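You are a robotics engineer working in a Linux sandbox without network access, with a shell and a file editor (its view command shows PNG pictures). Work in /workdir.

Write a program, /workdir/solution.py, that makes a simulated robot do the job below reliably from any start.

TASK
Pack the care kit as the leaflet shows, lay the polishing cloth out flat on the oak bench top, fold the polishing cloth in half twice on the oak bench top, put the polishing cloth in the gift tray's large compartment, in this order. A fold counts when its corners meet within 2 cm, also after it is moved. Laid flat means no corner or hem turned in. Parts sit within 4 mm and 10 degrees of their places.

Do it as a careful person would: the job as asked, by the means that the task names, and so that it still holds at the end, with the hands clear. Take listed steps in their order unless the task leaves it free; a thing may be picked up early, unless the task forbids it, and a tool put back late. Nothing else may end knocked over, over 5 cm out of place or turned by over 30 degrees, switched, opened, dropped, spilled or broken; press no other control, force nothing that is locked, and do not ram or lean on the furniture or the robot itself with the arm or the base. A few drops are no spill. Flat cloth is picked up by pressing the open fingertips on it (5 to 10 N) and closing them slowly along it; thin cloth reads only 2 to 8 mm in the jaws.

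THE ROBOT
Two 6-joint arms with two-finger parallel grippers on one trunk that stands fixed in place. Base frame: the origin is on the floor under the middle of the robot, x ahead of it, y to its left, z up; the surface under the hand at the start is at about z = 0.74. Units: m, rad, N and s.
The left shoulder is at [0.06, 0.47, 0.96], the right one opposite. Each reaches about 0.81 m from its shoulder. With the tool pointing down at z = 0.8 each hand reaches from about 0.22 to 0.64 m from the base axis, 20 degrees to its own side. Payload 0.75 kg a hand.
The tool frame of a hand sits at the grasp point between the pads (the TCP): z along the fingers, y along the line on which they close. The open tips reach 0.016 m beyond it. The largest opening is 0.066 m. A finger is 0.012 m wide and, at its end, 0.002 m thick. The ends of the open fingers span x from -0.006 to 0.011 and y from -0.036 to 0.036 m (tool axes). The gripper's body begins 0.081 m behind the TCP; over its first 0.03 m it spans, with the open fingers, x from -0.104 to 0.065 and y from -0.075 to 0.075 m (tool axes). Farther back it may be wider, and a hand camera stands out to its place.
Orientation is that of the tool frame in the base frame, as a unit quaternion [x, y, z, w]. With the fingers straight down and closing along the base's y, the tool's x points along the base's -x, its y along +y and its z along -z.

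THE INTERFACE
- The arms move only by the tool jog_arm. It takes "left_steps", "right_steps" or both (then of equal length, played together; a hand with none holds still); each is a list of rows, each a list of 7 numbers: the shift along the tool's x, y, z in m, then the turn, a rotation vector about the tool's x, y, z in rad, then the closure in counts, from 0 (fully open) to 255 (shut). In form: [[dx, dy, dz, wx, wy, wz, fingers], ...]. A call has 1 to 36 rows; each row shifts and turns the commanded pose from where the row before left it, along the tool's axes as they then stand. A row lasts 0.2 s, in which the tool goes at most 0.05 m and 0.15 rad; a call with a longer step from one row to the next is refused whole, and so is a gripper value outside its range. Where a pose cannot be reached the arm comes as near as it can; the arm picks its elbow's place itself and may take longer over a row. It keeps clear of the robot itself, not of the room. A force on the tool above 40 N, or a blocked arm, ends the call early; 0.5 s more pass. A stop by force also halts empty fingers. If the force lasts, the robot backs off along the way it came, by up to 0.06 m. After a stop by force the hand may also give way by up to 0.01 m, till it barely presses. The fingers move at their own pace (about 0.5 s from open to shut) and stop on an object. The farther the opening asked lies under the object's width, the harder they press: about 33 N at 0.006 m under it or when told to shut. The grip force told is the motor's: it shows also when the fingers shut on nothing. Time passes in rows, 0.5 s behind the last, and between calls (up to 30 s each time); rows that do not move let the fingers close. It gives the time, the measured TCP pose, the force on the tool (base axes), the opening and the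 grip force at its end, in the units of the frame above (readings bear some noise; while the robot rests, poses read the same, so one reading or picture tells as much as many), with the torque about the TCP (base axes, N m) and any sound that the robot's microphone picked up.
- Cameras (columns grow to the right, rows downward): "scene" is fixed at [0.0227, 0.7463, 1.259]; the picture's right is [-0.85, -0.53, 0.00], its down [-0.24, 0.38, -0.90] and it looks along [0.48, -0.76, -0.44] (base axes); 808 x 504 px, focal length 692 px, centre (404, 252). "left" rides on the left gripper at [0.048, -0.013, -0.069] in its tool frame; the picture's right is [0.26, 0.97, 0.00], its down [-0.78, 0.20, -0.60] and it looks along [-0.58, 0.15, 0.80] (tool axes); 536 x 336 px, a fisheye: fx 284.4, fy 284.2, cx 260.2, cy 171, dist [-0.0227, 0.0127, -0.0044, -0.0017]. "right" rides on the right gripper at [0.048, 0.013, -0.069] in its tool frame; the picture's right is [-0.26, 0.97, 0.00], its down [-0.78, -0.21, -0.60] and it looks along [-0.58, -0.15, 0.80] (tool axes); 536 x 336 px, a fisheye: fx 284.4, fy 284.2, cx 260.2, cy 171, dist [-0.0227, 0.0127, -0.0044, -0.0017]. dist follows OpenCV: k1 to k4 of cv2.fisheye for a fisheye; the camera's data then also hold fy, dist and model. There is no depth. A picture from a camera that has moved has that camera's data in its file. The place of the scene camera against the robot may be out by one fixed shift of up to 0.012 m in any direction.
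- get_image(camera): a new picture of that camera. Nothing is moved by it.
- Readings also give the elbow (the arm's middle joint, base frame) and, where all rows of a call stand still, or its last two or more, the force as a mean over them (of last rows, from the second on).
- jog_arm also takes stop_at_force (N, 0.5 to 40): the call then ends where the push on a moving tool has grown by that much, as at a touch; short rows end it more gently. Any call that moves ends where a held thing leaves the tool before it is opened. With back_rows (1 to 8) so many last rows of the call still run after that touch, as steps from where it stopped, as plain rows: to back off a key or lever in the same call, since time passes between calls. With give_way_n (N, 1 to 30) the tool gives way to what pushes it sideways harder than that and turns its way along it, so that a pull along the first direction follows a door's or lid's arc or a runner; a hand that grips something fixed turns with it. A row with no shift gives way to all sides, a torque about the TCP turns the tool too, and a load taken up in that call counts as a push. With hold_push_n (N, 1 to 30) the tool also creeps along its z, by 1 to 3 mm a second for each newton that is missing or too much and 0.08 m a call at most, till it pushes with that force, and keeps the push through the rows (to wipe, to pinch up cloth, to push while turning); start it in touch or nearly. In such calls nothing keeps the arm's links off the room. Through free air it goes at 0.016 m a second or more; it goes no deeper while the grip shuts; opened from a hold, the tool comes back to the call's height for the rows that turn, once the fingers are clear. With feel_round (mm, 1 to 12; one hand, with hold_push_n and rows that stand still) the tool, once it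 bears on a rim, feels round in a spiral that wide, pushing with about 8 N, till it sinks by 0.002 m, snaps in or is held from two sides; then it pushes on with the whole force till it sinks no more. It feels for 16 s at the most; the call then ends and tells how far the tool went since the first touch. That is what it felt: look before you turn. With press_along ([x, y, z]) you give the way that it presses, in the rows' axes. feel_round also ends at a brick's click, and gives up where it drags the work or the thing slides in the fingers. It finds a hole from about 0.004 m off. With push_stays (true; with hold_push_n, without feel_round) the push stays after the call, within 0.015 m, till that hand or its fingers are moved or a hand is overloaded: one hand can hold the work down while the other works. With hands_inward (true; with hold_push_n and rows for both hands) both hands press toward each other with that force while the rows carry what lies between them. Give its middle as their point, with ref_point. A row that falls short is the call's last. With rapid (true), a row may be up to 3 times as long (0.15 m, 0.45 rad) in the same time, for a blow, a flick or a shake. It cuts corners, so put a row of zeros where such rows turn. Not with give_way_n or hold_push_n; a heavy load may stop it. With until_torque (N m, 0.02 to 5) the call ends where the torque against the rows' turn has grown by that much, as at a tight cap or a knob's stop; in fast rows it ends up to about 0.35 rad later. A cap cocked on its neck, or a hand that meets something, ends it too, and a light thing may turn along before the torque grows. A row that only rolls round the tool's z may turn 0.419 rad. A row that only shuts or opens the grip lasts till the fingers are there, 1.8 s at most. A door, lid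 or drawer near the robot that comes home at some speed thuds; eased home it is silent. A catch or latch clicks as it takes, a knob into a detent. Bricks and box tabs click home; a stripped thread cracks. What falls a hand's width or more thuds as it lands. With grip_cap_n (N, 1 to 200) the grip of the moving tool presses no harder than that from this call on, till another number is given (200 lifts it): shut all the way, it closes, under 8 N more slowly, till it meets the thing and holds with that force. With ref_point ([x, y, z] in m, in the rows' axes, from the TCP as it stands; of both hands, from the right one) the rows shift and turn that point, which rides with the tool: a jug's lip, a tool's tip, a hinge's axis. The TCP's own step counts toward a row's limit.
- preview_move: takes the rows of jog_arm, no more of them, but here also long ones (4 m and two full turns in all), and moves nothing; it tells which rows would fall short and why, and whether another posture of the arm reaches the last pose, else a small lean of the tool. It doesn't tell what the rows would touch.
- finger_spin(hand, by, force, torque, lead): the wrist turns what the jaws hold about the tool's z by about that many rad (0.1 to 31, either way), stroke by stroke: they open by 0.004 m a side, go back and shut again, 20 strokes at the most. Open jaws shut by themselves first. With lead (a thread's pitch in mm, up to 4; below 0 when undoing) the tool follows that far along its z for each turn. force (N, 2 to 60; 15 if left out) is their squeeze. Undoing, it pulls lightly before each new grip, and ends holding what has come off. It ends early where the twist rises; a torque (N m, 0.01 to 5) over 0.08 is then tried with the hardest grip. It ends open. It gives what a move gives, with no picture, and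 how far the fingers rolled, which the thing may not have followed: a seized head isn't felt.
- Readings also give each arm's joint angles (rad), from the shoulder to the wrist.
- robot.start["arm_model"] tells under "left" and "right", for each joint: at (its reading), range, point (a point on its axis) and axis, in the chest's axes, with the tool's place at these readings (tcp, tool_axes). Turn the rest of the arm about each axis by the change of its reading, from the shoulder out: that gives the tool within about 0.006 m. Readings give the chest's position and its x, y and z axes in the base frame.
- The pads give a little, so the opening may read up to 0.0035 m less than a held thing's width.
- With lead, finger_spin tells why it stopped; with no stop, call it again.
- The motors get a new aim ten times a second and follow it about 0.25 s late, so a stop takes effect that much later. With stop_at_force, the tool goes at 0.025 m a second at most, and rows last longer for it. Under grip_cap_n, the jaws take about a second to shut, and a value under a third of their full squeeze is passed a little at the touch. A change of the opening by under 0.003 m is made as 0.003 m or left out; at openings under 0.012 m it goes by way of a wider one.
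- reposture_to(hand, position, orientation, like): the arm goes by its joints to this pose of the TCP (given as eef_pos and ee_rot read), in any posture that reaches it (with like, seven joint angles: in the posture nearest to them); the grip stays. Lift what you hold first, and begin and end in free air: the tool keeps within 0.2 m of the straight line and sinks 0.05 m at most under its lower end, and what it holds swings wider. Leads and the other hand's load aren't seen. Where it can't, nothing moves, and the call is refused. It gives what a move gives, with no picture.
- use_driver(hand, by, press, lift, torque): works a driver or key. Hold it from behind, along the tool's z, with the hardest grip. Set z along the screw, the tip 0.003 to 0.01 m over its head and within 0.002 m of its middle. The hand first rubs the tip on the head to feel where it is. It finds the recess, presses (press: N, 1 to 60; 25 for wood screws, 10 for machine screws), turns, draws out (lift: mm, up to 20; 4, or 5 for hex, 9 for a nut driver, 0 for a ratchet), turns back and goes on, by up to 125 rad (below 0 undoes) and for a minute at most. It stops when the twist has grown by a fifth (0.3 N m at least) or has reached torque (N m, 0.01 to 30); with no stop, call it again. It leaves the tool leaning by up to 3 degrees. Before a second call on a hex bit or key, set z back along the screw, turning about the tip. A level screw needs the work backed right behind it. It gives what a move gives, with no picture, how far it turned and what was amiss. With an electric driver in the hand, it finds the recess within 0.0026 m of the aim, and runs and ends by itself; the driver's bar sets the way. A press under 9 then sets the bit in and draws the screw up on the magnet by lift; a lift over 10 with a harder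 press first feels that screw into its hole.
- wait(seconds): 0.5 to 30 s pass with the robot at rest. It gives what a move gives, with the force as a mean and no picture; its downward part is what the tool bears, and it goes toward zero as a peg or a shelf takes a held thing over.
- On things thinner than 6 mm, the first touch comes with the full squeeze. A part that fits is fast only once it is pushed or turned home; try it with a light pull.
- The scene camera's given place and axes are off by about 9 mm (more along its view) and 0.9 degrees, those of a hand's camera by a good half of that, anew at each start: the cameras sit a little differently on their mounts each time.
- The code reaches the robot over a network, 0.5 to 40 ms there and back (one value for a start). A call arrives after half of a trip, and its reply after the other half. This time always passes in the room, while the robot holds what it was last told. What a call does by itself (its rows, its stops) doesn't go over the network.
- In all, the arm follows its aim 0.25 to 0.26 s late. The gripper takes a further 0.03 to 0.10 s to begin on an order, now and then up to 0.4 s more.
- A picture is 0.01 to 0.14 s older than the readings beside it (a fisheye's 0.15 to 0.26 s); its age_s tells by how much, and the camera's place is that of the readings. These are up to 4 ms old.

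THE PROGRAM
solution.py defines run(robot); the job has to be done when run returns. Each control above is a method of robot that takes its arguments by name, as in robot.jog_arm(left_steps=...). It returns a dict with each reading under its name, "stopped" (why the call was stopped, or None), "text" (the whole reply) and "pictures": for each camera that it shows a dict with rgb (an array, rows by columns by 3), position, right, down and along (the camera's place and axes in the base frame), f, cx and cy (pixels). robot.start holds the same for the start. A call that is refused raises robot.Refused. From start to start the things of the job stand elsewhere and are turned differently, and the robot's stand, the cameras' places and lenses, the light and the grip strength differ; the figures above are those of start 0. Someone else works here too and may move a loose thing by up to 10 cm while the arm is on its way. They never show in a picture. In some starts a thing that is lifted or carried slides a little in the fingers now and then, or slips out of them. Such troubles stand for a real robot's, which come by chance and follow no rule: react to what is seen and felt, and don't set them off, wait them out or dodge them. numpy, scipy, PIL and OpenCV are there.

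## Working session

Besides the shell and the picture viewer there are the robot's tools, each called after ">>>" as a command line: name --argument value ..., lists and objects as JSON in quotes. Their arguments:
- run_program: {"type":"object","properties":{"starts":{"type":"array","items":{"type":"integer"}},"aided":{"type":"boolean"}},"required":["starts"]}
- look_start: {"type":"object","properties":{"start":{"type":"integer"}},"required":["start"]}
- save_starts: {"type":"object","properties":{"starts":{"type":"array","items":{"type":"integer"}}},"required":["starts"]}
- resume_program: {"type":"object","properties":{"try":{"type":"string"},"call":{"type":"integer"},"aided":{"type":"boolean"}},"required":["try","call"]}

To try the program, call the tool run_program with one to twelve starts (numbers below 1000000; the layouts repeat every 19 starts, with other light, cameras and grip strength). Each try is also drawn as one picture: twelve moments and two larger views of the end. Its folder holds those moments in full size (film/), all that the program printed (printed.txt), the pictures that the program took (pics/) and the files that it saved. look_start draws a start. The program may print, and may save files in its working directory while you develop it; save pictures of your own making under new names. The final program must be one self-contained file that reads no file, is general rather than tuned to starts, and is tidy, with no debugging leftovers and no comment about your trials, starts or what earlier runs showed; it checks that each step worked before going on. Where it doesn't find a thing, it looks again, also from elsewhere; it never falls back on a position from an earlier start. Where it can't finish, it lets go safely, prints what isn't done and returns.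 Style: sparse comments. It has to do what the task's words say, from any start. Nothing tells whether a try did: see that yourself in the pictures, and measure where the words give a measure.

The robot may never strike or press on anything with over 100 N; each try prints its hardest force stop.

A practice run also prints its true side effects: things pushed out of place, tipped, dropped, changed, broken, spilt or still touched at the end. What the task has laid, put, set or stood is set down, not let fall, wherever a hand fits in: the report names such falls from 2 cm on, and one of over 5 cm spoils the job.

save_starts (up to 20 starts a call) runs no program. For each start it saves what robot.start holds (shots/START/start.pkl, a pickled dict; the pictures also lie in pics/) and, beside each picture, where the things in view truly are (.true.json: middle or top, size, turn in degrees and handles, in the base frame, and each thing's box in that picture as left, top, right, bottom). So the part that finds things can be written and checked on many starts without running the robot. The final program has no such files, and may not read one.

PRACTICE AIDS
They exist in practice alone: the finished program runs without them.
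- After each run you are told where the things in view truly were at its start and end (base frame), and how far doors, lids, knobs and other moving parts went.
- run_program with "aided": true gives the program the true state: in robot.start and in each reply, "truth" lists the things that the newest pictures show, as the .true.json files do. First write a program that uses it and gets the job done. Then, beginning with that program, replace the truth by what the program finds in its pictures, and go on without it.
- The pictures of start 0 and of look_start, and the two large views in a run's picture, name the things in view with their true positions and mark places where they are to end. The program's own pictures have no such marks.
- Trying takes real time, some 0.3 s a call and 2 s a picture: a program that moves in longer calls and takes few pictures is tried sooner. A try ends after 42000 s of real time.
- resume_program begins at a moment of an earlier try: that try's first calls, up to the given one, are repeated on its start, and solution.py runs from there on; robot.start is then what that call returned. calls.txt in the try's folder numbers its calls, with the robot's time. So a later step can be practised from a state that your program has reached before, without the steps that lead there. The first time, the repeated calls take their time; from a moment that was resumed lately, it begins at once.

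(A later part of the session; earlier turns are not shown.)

View /workdir/tmp/m.png

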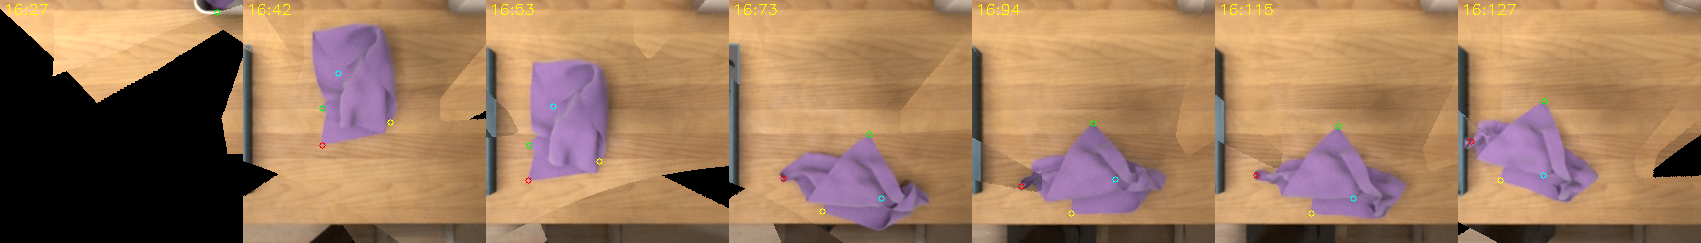

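```bash
cd /workdir && ls -la . src dev && wc -l src/*.py
```

```text
.:
total 60
drwxr-xr-x  9 agent agent 4096 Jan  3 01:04 .
drwxr-xr-x 22 root  root  4096 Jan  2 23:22 ..
-rw-r--r--  1 agent agent  137 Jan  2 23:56 build.py
-rw-r--r--  1 agent agent  768 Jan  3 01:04 crop.py
drwxr-xr-x  3 agent agent 4096 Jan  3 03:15 dev
-rw-r--r--  1 agent agent  131 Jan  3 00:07 last.sh
-rw-r--r--  1 agent agent  711 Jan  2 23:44 mont.py
drwxr-xr-x  2 agent agent 4096 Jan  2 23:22 pics
drwxr-xr-x 65 agent agent 4096 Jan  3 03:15 runs
drwxr-xr-x 22 agent agent 4096 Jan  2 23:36 shots
-rw-r--r--  1 agent agent  787 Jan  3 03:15 solution.py
drwxr-xr-x  3 agent agent 4096 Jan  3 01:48 src
drwxr-xr-x  3 agent agent 4096 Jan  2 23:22 start0
drwxr-xr-x  3 agent agent 4096 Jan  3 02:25 tmp

dev:
total 204
drwxr-xr-x 3 agent agent  4096 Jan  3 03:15 .
drwxr-xr-x 9 agent agent  4096 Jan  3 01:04 ..
drwxr-xr-x 2 agent agent  4096 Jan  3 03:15 __pycache__
-rw-r--r-- 1 agent agent   354 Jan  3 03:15 acts.sh
-rw-r--r-- 1 agent agent  3261 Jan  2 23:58 ba1.py
-rw-r--r-- 1 agent agent  3386 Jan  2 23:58 ba2.py
-rw-r--r-- 1 agent agent  1057 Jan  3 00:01 c1.py
-rw-r--r-- 1 agent agent  1093 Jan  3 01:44 cache.py
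-rw-r--r-- 1 agent agent   627 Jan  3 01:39 collect.py
-rw-r--r-- 1 agent agent   961 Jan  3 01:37 common.py
-rw-r--r-- 1 agent agent  7499 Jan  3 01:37 common_old.py
-rw-r--r-- 1 agent agent  1496 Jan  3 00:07 dry.py
-rw-r--r-- 1 agent agent  1011 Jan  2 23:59 f1.py
-rw-r--r-- 1 agent agent  3467 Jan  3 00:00 f2.py
-rw-r--r-- 1 agent agent  1014 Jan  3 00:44 h1.py
-rw-r--r-- 1 agent agent 73204 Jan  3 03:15 kit.py
-rw-r--r-- 1 agent agent  1504 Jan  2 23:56 lag.py
-rw-r--r-- 1 agent agent   502 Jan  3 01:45 m1.py
-rw-r--r-- 1 agent agent   963 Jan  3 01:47 m2.py
-rw-r--r-- 1 agent agent   560 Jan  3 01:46 m3.py
-rw-r--r-- 1 agent agent   214 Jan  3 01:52 m4.py
-rw-r--r-- 1 agent agent   238 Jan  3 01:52 m5.py
-rw-r--r-- 1 agent agent   772 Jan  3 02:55 m6.py
-rw-r--r-- 1 agent agent   775 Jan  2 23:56 o1.py
-rw-r--r-- 1 agent agent   675 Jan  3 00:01 off.py
-rw-r--r-- 1 agent agent   610 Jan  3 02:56 reach.py
-rw-r--r-- 1 agent agent  1140 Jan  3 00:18 rec.py
-rw-r--r-- 1 agent agent  1437 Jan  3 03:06 sees.py
-rw-r--r-- 1 agent agent   776 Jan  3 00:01 t1.py
-rw-r--r-- 1 agent agent   479 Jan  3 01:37 t2.py
-rw-r--r-- 1 agent agent  5036 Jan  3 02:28 tracer.py
-rw-r--r-- 1 agent agent   787 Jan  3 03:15 x_cloth.py

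src:
total 100
drwxr-xr-x 3 agent agent  4096 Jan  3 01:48 .
drwxr-xr-x 9 agent agent  4096 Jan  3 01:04 ..
drwxr-xr-x 2 agent agent  4096 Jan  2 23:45 __pycache__
-rw-r--r-- 1 agent agent  5544 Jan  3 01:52 a_geom.py
-rw-r--r-- 1 agent agent  7794 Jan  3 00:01 b_view.py
-rw-r--r-- 1 agent agent  7601 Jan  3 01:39 c_arm.py
-rw-r--r-- 1 agent agent  7322 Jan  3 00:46 d_rig.py
-rw-r--r-- 1 agent agent  8294 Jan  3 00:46 e_tray.py
-rw-r--r-- 1 agent agent  3028 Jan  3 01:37 f_survey.py
-rw-r--r-- 1 agent agent  5211 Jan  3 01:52 g_bench.py
-rw-r--r-- 1 agent agent  7331 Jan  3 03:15 k_outline.py
-rw-r--r-- 1 agent agent 21079 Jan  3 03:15 l_folder.py
  160 src/a_geom.py
  178 src/b_view.py
  158 src/c_arm.py
  146 src/d_rig.py
  155 src/e_tray.py
   68 src/f_survey.py
   94 src/g_bench.py
  122 src/k_outline.py
  373 src/l_folder.py
 1454 total
```

```bash
cd /workdir && cat src/a_geom.py src/b_view.py src/c_arm.py
```

```text
"""Pack the care kit, then spread the polishing cloth, fold it twice and put it in the tray."""
import contextlib
import copy
import functools
import itertools
import math

import cv2
import numpy as np
from scipy import ndimage
from scipy.optimize import least_squares
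from scipy.spatial.transform import Rotation

UP = np.array([0.0, 0.0, 1.0])
BENCH_Z = 0.74
OPEN = 0.066
TIP = 0.016


def unit(v):
    v = np.asarray(v, float)
    return v / np.maximum(np.linalg.norm(v, axis=-1, keepdims=True), 1e-12)


def norm(v):
    return float(np.linalg.norm(v))


def wrap(a):
    return (a + math.pi) % (2 * math.pi) - math.pi


def rot(v):
    return cv2.Rodrigues(np.asarray(v, float))[0]


def rotvec(R):
    return Rotation.from_matrix(R).as_rotvec()


def rx(a):
    c, s = math.cos(a), math.sin(a)
    return np.array([[1, 0, 0], [0, c, -s], [0, s, c]])


def ry(a):
    c, s = math.cos(a), math.sin(a)
    return np.array([[c, 0, s], [0, 1, 0], [-s, 0, c]])


def rz(a):
    c, s = math.cos(a), math.sin(a)
    return np.array([[c, -s, 0], [s, c, 0], [0, 0, 1]])


def heading(a):
    return np.array([math.cos(a), math.sin(a), 0.0])


def bearing(v):
    return math.atan2(v[1], v[0])


def at(xy, z):
    return np.array([xy[0], xy[1], z], float)


def angle(a, b):
    return math.acos(float(np.clip(unit(a) @ unit(b), -1, 1)))


def swing(a, b):
    """The smallest rotation that takes direction a to direction b."""
    return rot(unit(np.cross(a, b)) * angle(a, b))


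def downward(yaw, lean=0.0, toward=None):
    """Fingers down, camera looking along yaw, the fingers leant to point toward a bearing."""
    toward = yaw if toward is None else toward
    return rot(np.cross(heading(toward), UP) * lean) @ rz(yaw) @ np.diag([-1.0, 1.0, -1.0])


def blend(R0, R1, share):
    return R0 @ rot(rotvec(R0.T @ R1) * share)


class Solid:
    """A box, rounded about its z axis by a radius; with no width of its own it is a cylinder."""

    def __init__(self, centre, R, half, radius=0.0):
        self.centre, self.R, self.half, self.radius = np.array(centre, float), R, np.array(half, float), radius

    def gaps(self, points):
        x, y, z = (np.abs((points - self.centre) @ self.R) - self.half).T
        side = np.hypot(np.maximum(x, 0), np.maximum(y, 0)) + np.minimum(np.maximum(x, y), 0) - self.radius
        return np.hypot(np.maximum(side, 0), np.maximum(z, 0)) + np.minimum(np.maximum(side, z), 0)


def walls(centre, yaw, half, height, thickness):
    """The four walls of an open box on the bench."""
    return [Solid(at(centre, BENCH_Z + height / 2) + heading(yaw + k * math.pi / 2) * (half[k % 2] - thickness / 2),
                  rz(yaw + k * math.pi / 2), (thickness / 2, half[1 - k % 2], height / 2)) for k in range(4)]


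class Chain:
    """Kinematics of one arm: waist, shoulder, elbow, forearm roll, wrist pitch, wrist roll."""
    TOOL = np.array([[0.0, 0, 1], [0, 1, 0], [-1, 0, 0]])
    USED = [0, 1, 3, 4, 5, 6]

    def __init__(self, model, chest):
        pts = np.array(model["point"])
        s = math.copysign(1.0, model["axis"][0][2])
        self.sign = np.array([s, 1, 1, s, 1, s])
        self.limits = np.array(model["range"])[self.USED]
        self.shoulder = pts[1] + chest
        self.upper, self.fore = norm(pts[3] - pts[1]), norm(pts[5] - pts[3])
        self.span = self.upper + self.fore - 0.003
        self.hand = norm(np.array(model["tcp"]) - pts[5])
        self.crook = angle(pts[3] - pts[1], UP) - model["at"][1]

    def joints(self, reading):
        return np.array(reading)[self.USED] * self.sign

    def links(self, q):
        """Points on the joints' axes, the axes, and the tool's pose."""
        waist = rz(q[0])
        elbow = self.shoulder + self.upper * (waist @ ry(q[1] + self.crook))[:, 2]
        fore = waist @ ry(q[1] + q[2] - math.pi / 2) @ rx(q[3])
        wrist = elbow + self.fore * fore[:, 0]
        R = fore @ ry(q[4]) @ rx(q[5]) @ self.TOOL
        points = np.array([self.shoulder, self.shoulder, elbow, wrist, wrist, wrist])
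        axes = np.array([UP, waist[:, 1], waist[:, 1], fore[:, 0], fore[:, 1], R[:, 2]])
        return points, axes, wrist + self.hand * R[:, 2], R

    def pose(self, q):
        return self.links(q)[2:]

    def jacobian(self, q):
        points, axes, p, _ = self.links(q)
        return np.vstack([np.cross(axes, p - points).T, axes.T])

    def solve(self, p, R, near=None, slack=0.0):
        """Joint angles for a tool pose, or None where it is out of reach."""
        w = p - self.hand * R[:, 2] - self.shoulder
        d, a, b = norm(w), self.upper, self.fore
        if not 0.12 < d < self.span - slack:
            return None
        q0 = bearing(w)
        first = math.atan2(math.hypot(w[0], w[1]), w[2]) - math.acos((a * a + d * d - b * b) / (2 * a * d))
        second = first + math.pi - math.acos((a * a + b * b - d * d) / (2 * a * b))
        q1 = first - self.crook
        M = (rz(q0) @ ry(second - math.pi / 2)).T @ R @ self.TOOL.T
        pitch = math.acos(max(-1.0, min(1.0, M[0, 0])))
        roll, spin = math.atan2(M[1, 0], -M[2, 0]), math.atan2(M[0, 1], M[0, 2])
        options = [np.array([q0, q1, second - q1, roll, pitch, spin]),
                   np.array([q0, q1, second - q1, wrap(roll + math.pi), -pitch, wrap(spin + math.pi)])]
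        q = min(options, key=lambda o: abs(o[3] - (0.0 if near is None else near[3])))
        margin = 0.02 + 5 * slack
        inside = np.all(q > self.limits[:, 0] + margin) and np.all(q < self.limits[:, 1] - margin)
        return q if inside else None


class Lens:
    """Maps between pixels and directions in a camera's axes."""

    def __init__(self, picture):
        self.f = np.array([picture["f"], picture.get("fy", picture["f"])], float)
        self.centre = np.array([picture["cx"], picture["cy"]], float)
        self.dist = np.array(picture["dist"], float) if picture.get("model") == "fisheye" else None
        self.shape = np.shape(picture["rgb"])[:2]
        self.grid = self.rays(np.dstack(np.meshgrid(np.arange(self.shape[1]), np.arange(self.shape[0]))))

    def stretch(self, theta):
        t, k = np.minimum(theta, 1.3) ** 2, self.dist
        return 1 + t * (k[0] + t * (k[1] + t * (k[2] + t * k[3])))

    def pixels(self, points):
        if self.dist is None:
            return points[..., :2] / np.maximum(points[..., 2:], 1e-3) * self.f + self.centre
        r = np.maximum(np.hypot(points[..., 0], points[..., 1]), 1e-9)
        theta = np.arctan2(r, points[..., 2])
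        return points[..., :2] * (theta * self.stretch(theta) / r)[..., None] * self.f + self.centre

    def rays(self, pixels):
        m = (np.asarray(pixels, float) - self.centre) / self.f
        r = np.maximum(np.linalg.norm(m, axis=-1, keepdims=True), 1e-9)
        theta = np.arctan(r) if self.dist is None else r
        if self.dist is not None:
            for _ in range(6):
                theta = r / self.stretch(theta)
        return np.concatenate([m / r * np.sin(theta), np.cos(theta)], -1)


def sample(image, uv, mode=cv2.INTER_LINEAR):
    """The image's values at any array of pixel places."""
    flat = np.asarray(uv, np.float32).reshape(-1, 2)
    padded = np.vstack([flat, np.zeros((1024 - len(flat) % 1024, 2), np.float32)])
    values = cv2.remap(image, padded.reshape(-1, 1024, 2), None, mode)
    return values.reshape((-1,) + image.shape[2:])[:len(flat)].reshape(np.shape(uv)[:-1] + image.shape[2:])


def is_wood(c):
    r, g, b = c[..., 0], c[..., 1], c[..., 2]
    return (r > 1.65 * b) & (g > 0.56 * r) & (g < 0.86 * r) & (g > 1.2 * b) & (r > 55)


def is_tray(c):
    r, g, b = c[..., 0], c[..., 1], c[..., 2]
    return (b > 1.15 * r + 3) & (b > 1.0 * g) & (b < 1.4 * g) & (g > 1.1 * r) & (r > 0.42 * b)


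def finger_section(width, side, depth):
    """The corners of a finger's cross-section at a depth from its tip, in tool axes."""
    near, far = 0.0084 + 0.208 * depth, -0.0013 - 0.345 * depth
    inner, outer = width / 2 - 0.0004 + 0.095 * depth, width / 2 + 0.0013 + 0.4 * depth
    return np.array([[x, side * y, TIP - depth] for x in (near, far) for y in (inner, outer)])


def finger_edges(width):
    """Points, directions and outward normals along the fingers' outline as their camera sees it."""
    rows = []
    for side in (-1, 1):
        tip, back = finger_section(width, side, 0.0), finger_section(width, side, 0.03)
        for a, b, out, count in ((tip[1], back[1], [1, side, 0], 14), (tip[2], back[2], [-0.3, -side, 0], 14),
                                 (tip[0], tip[2], [0, -side, 0.3], 6)):
            rows += [(a + (b - a) * t, b - a, out) for t in np.linspace(0.12, 0.88, count)]
    return tuple(np.array(rows, float).transpose(1, 0, 2))


class View:
    """A picture with the best known pose of the camera that took it."""

    def __init__(self, picture, lens, arm=None):
        self.lens, self.arm = lens, arm
        self.rgb = np.asarray(picture["rgb"], np.float32)
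        if arm is None:
            self.c = np.array(picture["position"], float)
            self.R = np.column_stack([picture[k] for k in ("right", "down", "along")])
            self.rgb = self.rgb * self.gains(np.ones(3, np.float32))
            self.clear = np.ones(lens.shape, np.uint8)
        else:
            self.q, self.width = arm.q.copy(), arm.width
            arm.gains = self.gains(arm.gains)
            self.rgb = self.rgb * arm.gains
            self.update()

    def gains(self, before):
        """Channel gains that give the bench its usual colour."""
        coarse = self.rgb[::4, ::4]
        wood = coarse[is_wood(coarse * before) & (coarse[..., 0] > 90)]
        if len(wood) < 400:
            return before
        level = np.percentile(wood[:, 0], 70)
        return (np.array([175, 125, 76]) / np.median(wood / wood[:, :1], 0) / level).astype(np.float32)

    def update(self):
        self.c, self.R = self.arm.camera(self.q)
        self.clear = self.arm.clear_pixels(self.width)

    def pixels(self, points, pose=None):
        c, R = pose or (self.c, self.R)
        return self.lens.pixels((np.asarray(points) - c) @ R)

    def rays(self, uv):
        return self.lens.rays(uv) @ self.R.T

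    def on_plane(self, uv, z):
        d = self.rays(uv)
        return self.c + d * ((z - self.c[2]) / np.minimum(d[..., 2:], -0.02))

    def sees(self, points):
        return sample(self.clear, self.pixels(points), cv2.INTER_NEAREST) > 0

    def normals(self, points, along, outward, pose=None):
        uv = self.pixels(points, pose)
        t = unit(self.pixels(points + 1e-4 * unit(along), pose) - uv)
        n = np.stack([-t[..., 1], t[..., 0]], -1)
        out = self.pixels(points + 1e-4 * unit(outward), pose) - uv
        return uv, n * np.sign((out * n).sum(-1, keepdims=True))

    def find_edges(self, uv, n, reach, level, accept, clear=None):
        """Looks along each normal for a rise of `level`; gives which were found, and where."""
        steps = np.arange(-reach - 3, reach + 3.1, 0.5)
        places = uv[:, None] + n[:, None] * steps[:, None]
        colours = sample(self.rgb, places, cv2.INTER_CUBIC)
        free = sample(self.clear if clear is None else clear, places, cv2.INTER_NEAREST) > 0
        values = level(colours)
        rise, steps = values[:, 8:-4] - values[:, 4:-8], steps[6:-6]
        good = accept(colours[:, 1:-11], colours[:, 11:-1], rise) & free[:, 1:-11] & free[:, 11:-1]
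        good &= (rise >= np.roll(rise, 1, 1)) & (rise > np.roll(rise, -1, 1))
        good[:, [0, -1]] = False
        k = np.argmax(good * rise * np.exp(-(steps / reach) ** 2), 1).clip(1, len(steps) - 2)
        i = np.arange(len(k))
        a, b, c = rise[i, k - 1], rise[i, k], rise[i, k + 1]
        shift = steps[k] + 0.25 * (a - c) / np.minimum(a - 2 * b + c, -1e-3)
        return good[i, k], uv + n * shift[:, None]


class Plan:
    """A grid over part of the bench, to lay pictures out on."""

    def __init__(self, low, high, cell):
        self.low, self.cell = np.array(low, float), cell
        self.xy = np.dstack(np.meshgrid(*[np.arange(a, b, cell) for a, b in zip(low, high)]))
        self.shape = self.xy.shape[:2]

    def lay(self, view, z):
        """A view's colours on the plane at height z, and where it sees that plane."""
        uv = view.pixels(np.dstack([self.xy, np.full(self.shape, z)]))
        return sample(view.rgb, uv), sample(view.clear, uv, cv2.INTER_NEAREST) > 0

    def cells(self, points):
        return (np.asarray(points)[..., :2] - self.low) / self.cell

    def places(self, cells):
        return self.low + np.asarray(cells) * self.cell

    def fill(self, polygon):
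        mask = np.zeros(self.shape, np.uint8)
        return cv2.fillPoly(mask, [np.round(self.cells(polygon) * 8).astype(np.int32)], 1, shift=3) > 0


def disc(radius):
    return cv2.getStructuringElement(cv2.MORPH_ELLIPSE, (2 * radius + 1,) * 2)


def morph(mask, operation, radius):
    return cv2.morphologyEx(mask.astype(np.uint8), operation, disc(radius)) > 0


def largest(mask):
    count, labels, stats, _ = cv2.connectedComponentsWithStats(mask.astype(np.uint8))
    return labels == 1 + np.argmax(stats[1:, cv2.CC_STAT_AREA]) if count > 1 else mask > 0


def rectangle(centre, yaw, half):
    signs = np.array([[-1, -1], [1, -1], [1, 1], [-1, 1]])
    return np.asarray(centre)[:2] + (signs * half) @ rz(yaw)[:2, :2].T


class Trouble(Exception):
    """A step cannot go on as planned."""


def shell(low, high, step=0.014):
    """Points on the edges of a box and on its face toward the fingertips."""
    axes = [np.linspace(a, b, math.ceil((b - a) / step) + 1) for a, b in zip(low, high)]
    points = np.array(list(itertools.product(*axes)))
    outer = np.isclose(points, low) | np.isclose(points, high)
    return points[(outer.sum(1) >= 2) | np.isclose(points[:, 2], high[2])]


HAND_BODY = np.vstack([shell((-0.022, -0.075, -0.108), (0.024, 0.075, -0.081)),
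                       shell((-0.104, -0.022, -0.138), (-0.06, 0.022, -0.101)),
                       shell((0.035, -0.025, -0.1), (0.065, 0.025, -0.073)),
                       shell((-0.022, -0.03, -0.2), (0.022, 0.03, -0.125), 0.03)])
HAND_BALLS = np.array([[0, y, z] for y in (-0.055, -0.02, 0.02, 0.055) for z in (-0.095, -0.055)]
                      + [[0, -0.02, -0.012], [0, 0.02, -0.012], [-0.08, 0, -0.118], [-0.04, 0, -0.12],
                         [0.045, 0, -0.085], [0, 0, -0.135], [0, 0, -0.17]])
TIPS = np.array([0.0035, 0.0, TIP])


@functools.lru_cache(maxsize=None)
def finger_points(width):
    depths = (0, 0.006, 0.012, 0.02, 0.028, 0.036, 0.045, 0.055, 0.065, 0.075)
    return np.vstack([finger_section(width, side, d) for side in (-1, 1) for d in depths])


def tip_pose(xy, height, R):
    """The tool's pose with its fingertips at a height over a place on the bench."""
    return at(xy, BENCH_Z + height + 0.005 * abs(R[2, 0])) - R @ TIPS, R


class Arm:
    """One arm and its camera. `errors` holds joint offsets, joint sag, and the camera's shift and turn."""
    SPREAD = np.array([0.03, 0.015, 0.015, 0.06, 0.03, 0.02] + [0.002, 0.002, 0.002] + [0.005] * 3 + [0.006] * 3)
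    LAG = np.array([0.0015, 0.017, 0.007, 0.002, 0.0035, 0.002])

    def __init__(self, start, side):
        self.side = side
        self.chain = Chain(start["arm_model"][side], np.array(start["chest position"]))
        self.outward = math.copysign(1.0, self.chain.shoulder[1])
        self.errors = np.zeros(len(self.SPREAD))
        self.read(start)
        self.rest()
        self.opening, self.load = OPEN, np.zeros((0, 3))
        picture, (p, R) = start["pictures"][side], self.chain.pose(self.q)
        axes = np.column_stack([picture[k] for k in ("right", "down", "along")])
        self.nominal_mount = R.T @ (picture["position"] - p), Rotation.from_matrix(R.T @ axes).as_matrix()
        self.lens, self.gains = Lens(picture), np.ones(3, np.float32)

    def read(self, reply):
        q = self.chain.joints(reply[self.side + "_joint angles"])
        miss = np.array(reply[self.side + "_eef_pos"]) - self.chain.pose(q)[0]
        J = self.chain.jacobian(q)[:3]
        self.q = q + J.T @ np.linalg.solve(J @ J.T + 0.01 * np.eye(3), miss)
        self.width = reply[self.side + "_width"]
        self.force = np.array(reply[self.side + "_ft_force"])

    def rest(self):
        """Takes the measured pose as the commanded one."""
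        self.goal, self.lead, self.command = self.q.copy(), np.zeros(6), self.chain.pose(self.q)

    def offsets(self, q, errors):
        bend = np.array([0, math.sin(q[1] + self.chain.crook), math.sin(q[1] + q[2]) - 1, math.sin(q[3]), 0, 0])
        return errors[:6] + bend * np.r_[0, errors[6:9], 0, 0]

    def pose(self, q=None, errors=None):
        q = self.q if q is None else q
        return self.chain.pose(q + self.offsets(q, self.errors if errors is None else errors))

    def aim(self):
        return self.pose(self.goal)

    def solve(self, p, R, near=None, slack=0.0):
        q = self.chain.solve(p, R, near, slack)
        return None if q is None else q - self.offsets(q, self.errors)

    def leaning(self, p, R, slack=0.012):
        """R, leant away from the shoulder as little as brings the place p into reach."""
        axis = unit(np.cross(at(p - self.chain.shoulder, 0), UP))
        for lean in np.arange(0, 1.3, 0.02):
            leant = rot(axis * lean) @ R
            if self.chain.solve(p, leant, None, slack) is not None:
                return leant
        return R

    def track(self, poses, q=None, pieces=12):
        """Joint angles along straight lines through the poses, or None where the arm cannot follow."""
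        q, track = self.goal if q is None else q, []
        p0, R0 = self.pose(q)
        for p, R in poses:
            turn = rotvec(R0.T @ R)
            for t in np.arange(1, pieces + 1) / pieces:
                before, q = q, self.solve(p0 + t * (p - p0), R0 @ rot(turn * t), q)
                if q is None or np.abs(q - before).max() > 1.2:
                    return None
                track.append(q)
            p0, R0 = p, R
        return track

    def tips(self):
        p, R = self.pose()
        return p + R @ TIPS

    def upright(self, share=1.0):
        """The tool's orientation with a share of its lean taken out."""
        R = self.aim()[1]
        return blend(R, swing(R[:, 2], -UP) @ R, share)

    def balls(self, q):
        """The middles of balls of 0.035 m radius that cover the arm and the hand."""
        points, _, p, R = self.chain.links(q + self.offsets(q, self.errors))
        return np.vstack([np.linspace(points[1], points[2], 6)[2:], np.linspace(points[2], points[3], 9)[1:],
                          p + HAND_BALLS @ R.T])

    def mount(self, errors=None):
        e = self.errors if errors is None else errors
        return self.nominal_mount[0] + e[9:12], rot(e[12:15]) @ self.nominal_mount[1]

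    def camera(self, q, errors=None):
        (p, R), (m, M) = self.pose(q, errors), self.mount(errors)
        return p + R @ m, R @ M

    def clear_pixels(self, width):
        """The part of the hand camera's picture that its own fingers leave free."""
        clear = (self.lens.grid[..., 2] > 0.5).astype(np.uint8)
        clear[[0, -1]] = clear[:, [0, -1]] = 0
        m, M = self.mount()
        for side in (-1, 1):
            tip, middle, back = (finger_section(width, side, d) for d in (0.0, 0.046, 0.075))
            bulge = np.array([[0, 0, 0], [0, side * 0.014, 0]] * 2)
            for solid in (np.vstack([tip, middle]), np.vstack([middle + bulge, back + bulge * 0.3])):
                t = np.linspace(0, 1, 6)[:, None, None, None]
                points = (solid[:, None] * t + solid[None] * (1 - t)).reshape(-1, 3)
                hull = cv2.convexHull(np.round(self.lens.pixels((points - m) @ M)).astype(np.int32))
                cv2.fillConvexPoly(clear, hull, 0)
        return cv2.erode(clear, disc(2))

    def facing(self, target, distance, R, ray=(-0.3, 0.0, 0.95)):
        """The tool's place from which its camera has the target ahead of the fingertips."""
        return np.asarray(target, float) - R @ (unit(ray) * distance + self.mount()[0])

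    def row(self, q, opening):
        """The jog row to joint angles q; it leads each joint by what its friction holds back."""
        change = np.clip(self.lead + 10 * (q - self.goal), -self.LAG, self.LAG) - self.lead
        p0, R0 = self.command
        for share in (1.0, 0.5, 0.2, 0.0):
            p1, R1 = self.chain.pose(q + self.lead + share * change)
            if norm(p1 - p0) < 0.049:
                break
        shift, turn = R0.T @ (p1 - p0), rotvec(R0.T @ R1)
        shift, turn = shift / max(1.0, norm(shift) / 0.0495), turn / max(1.0, norm(turn) / 0.148)
        self.goal, self.lead, self.opening = q, self.lead + share * change, opening
        self.command = p0 + R0 @ shift, R0 @ rot(turn)
        return [*map(float, shift), *map(float, turn), round(255 * (1 - opening / OPEN))]
```

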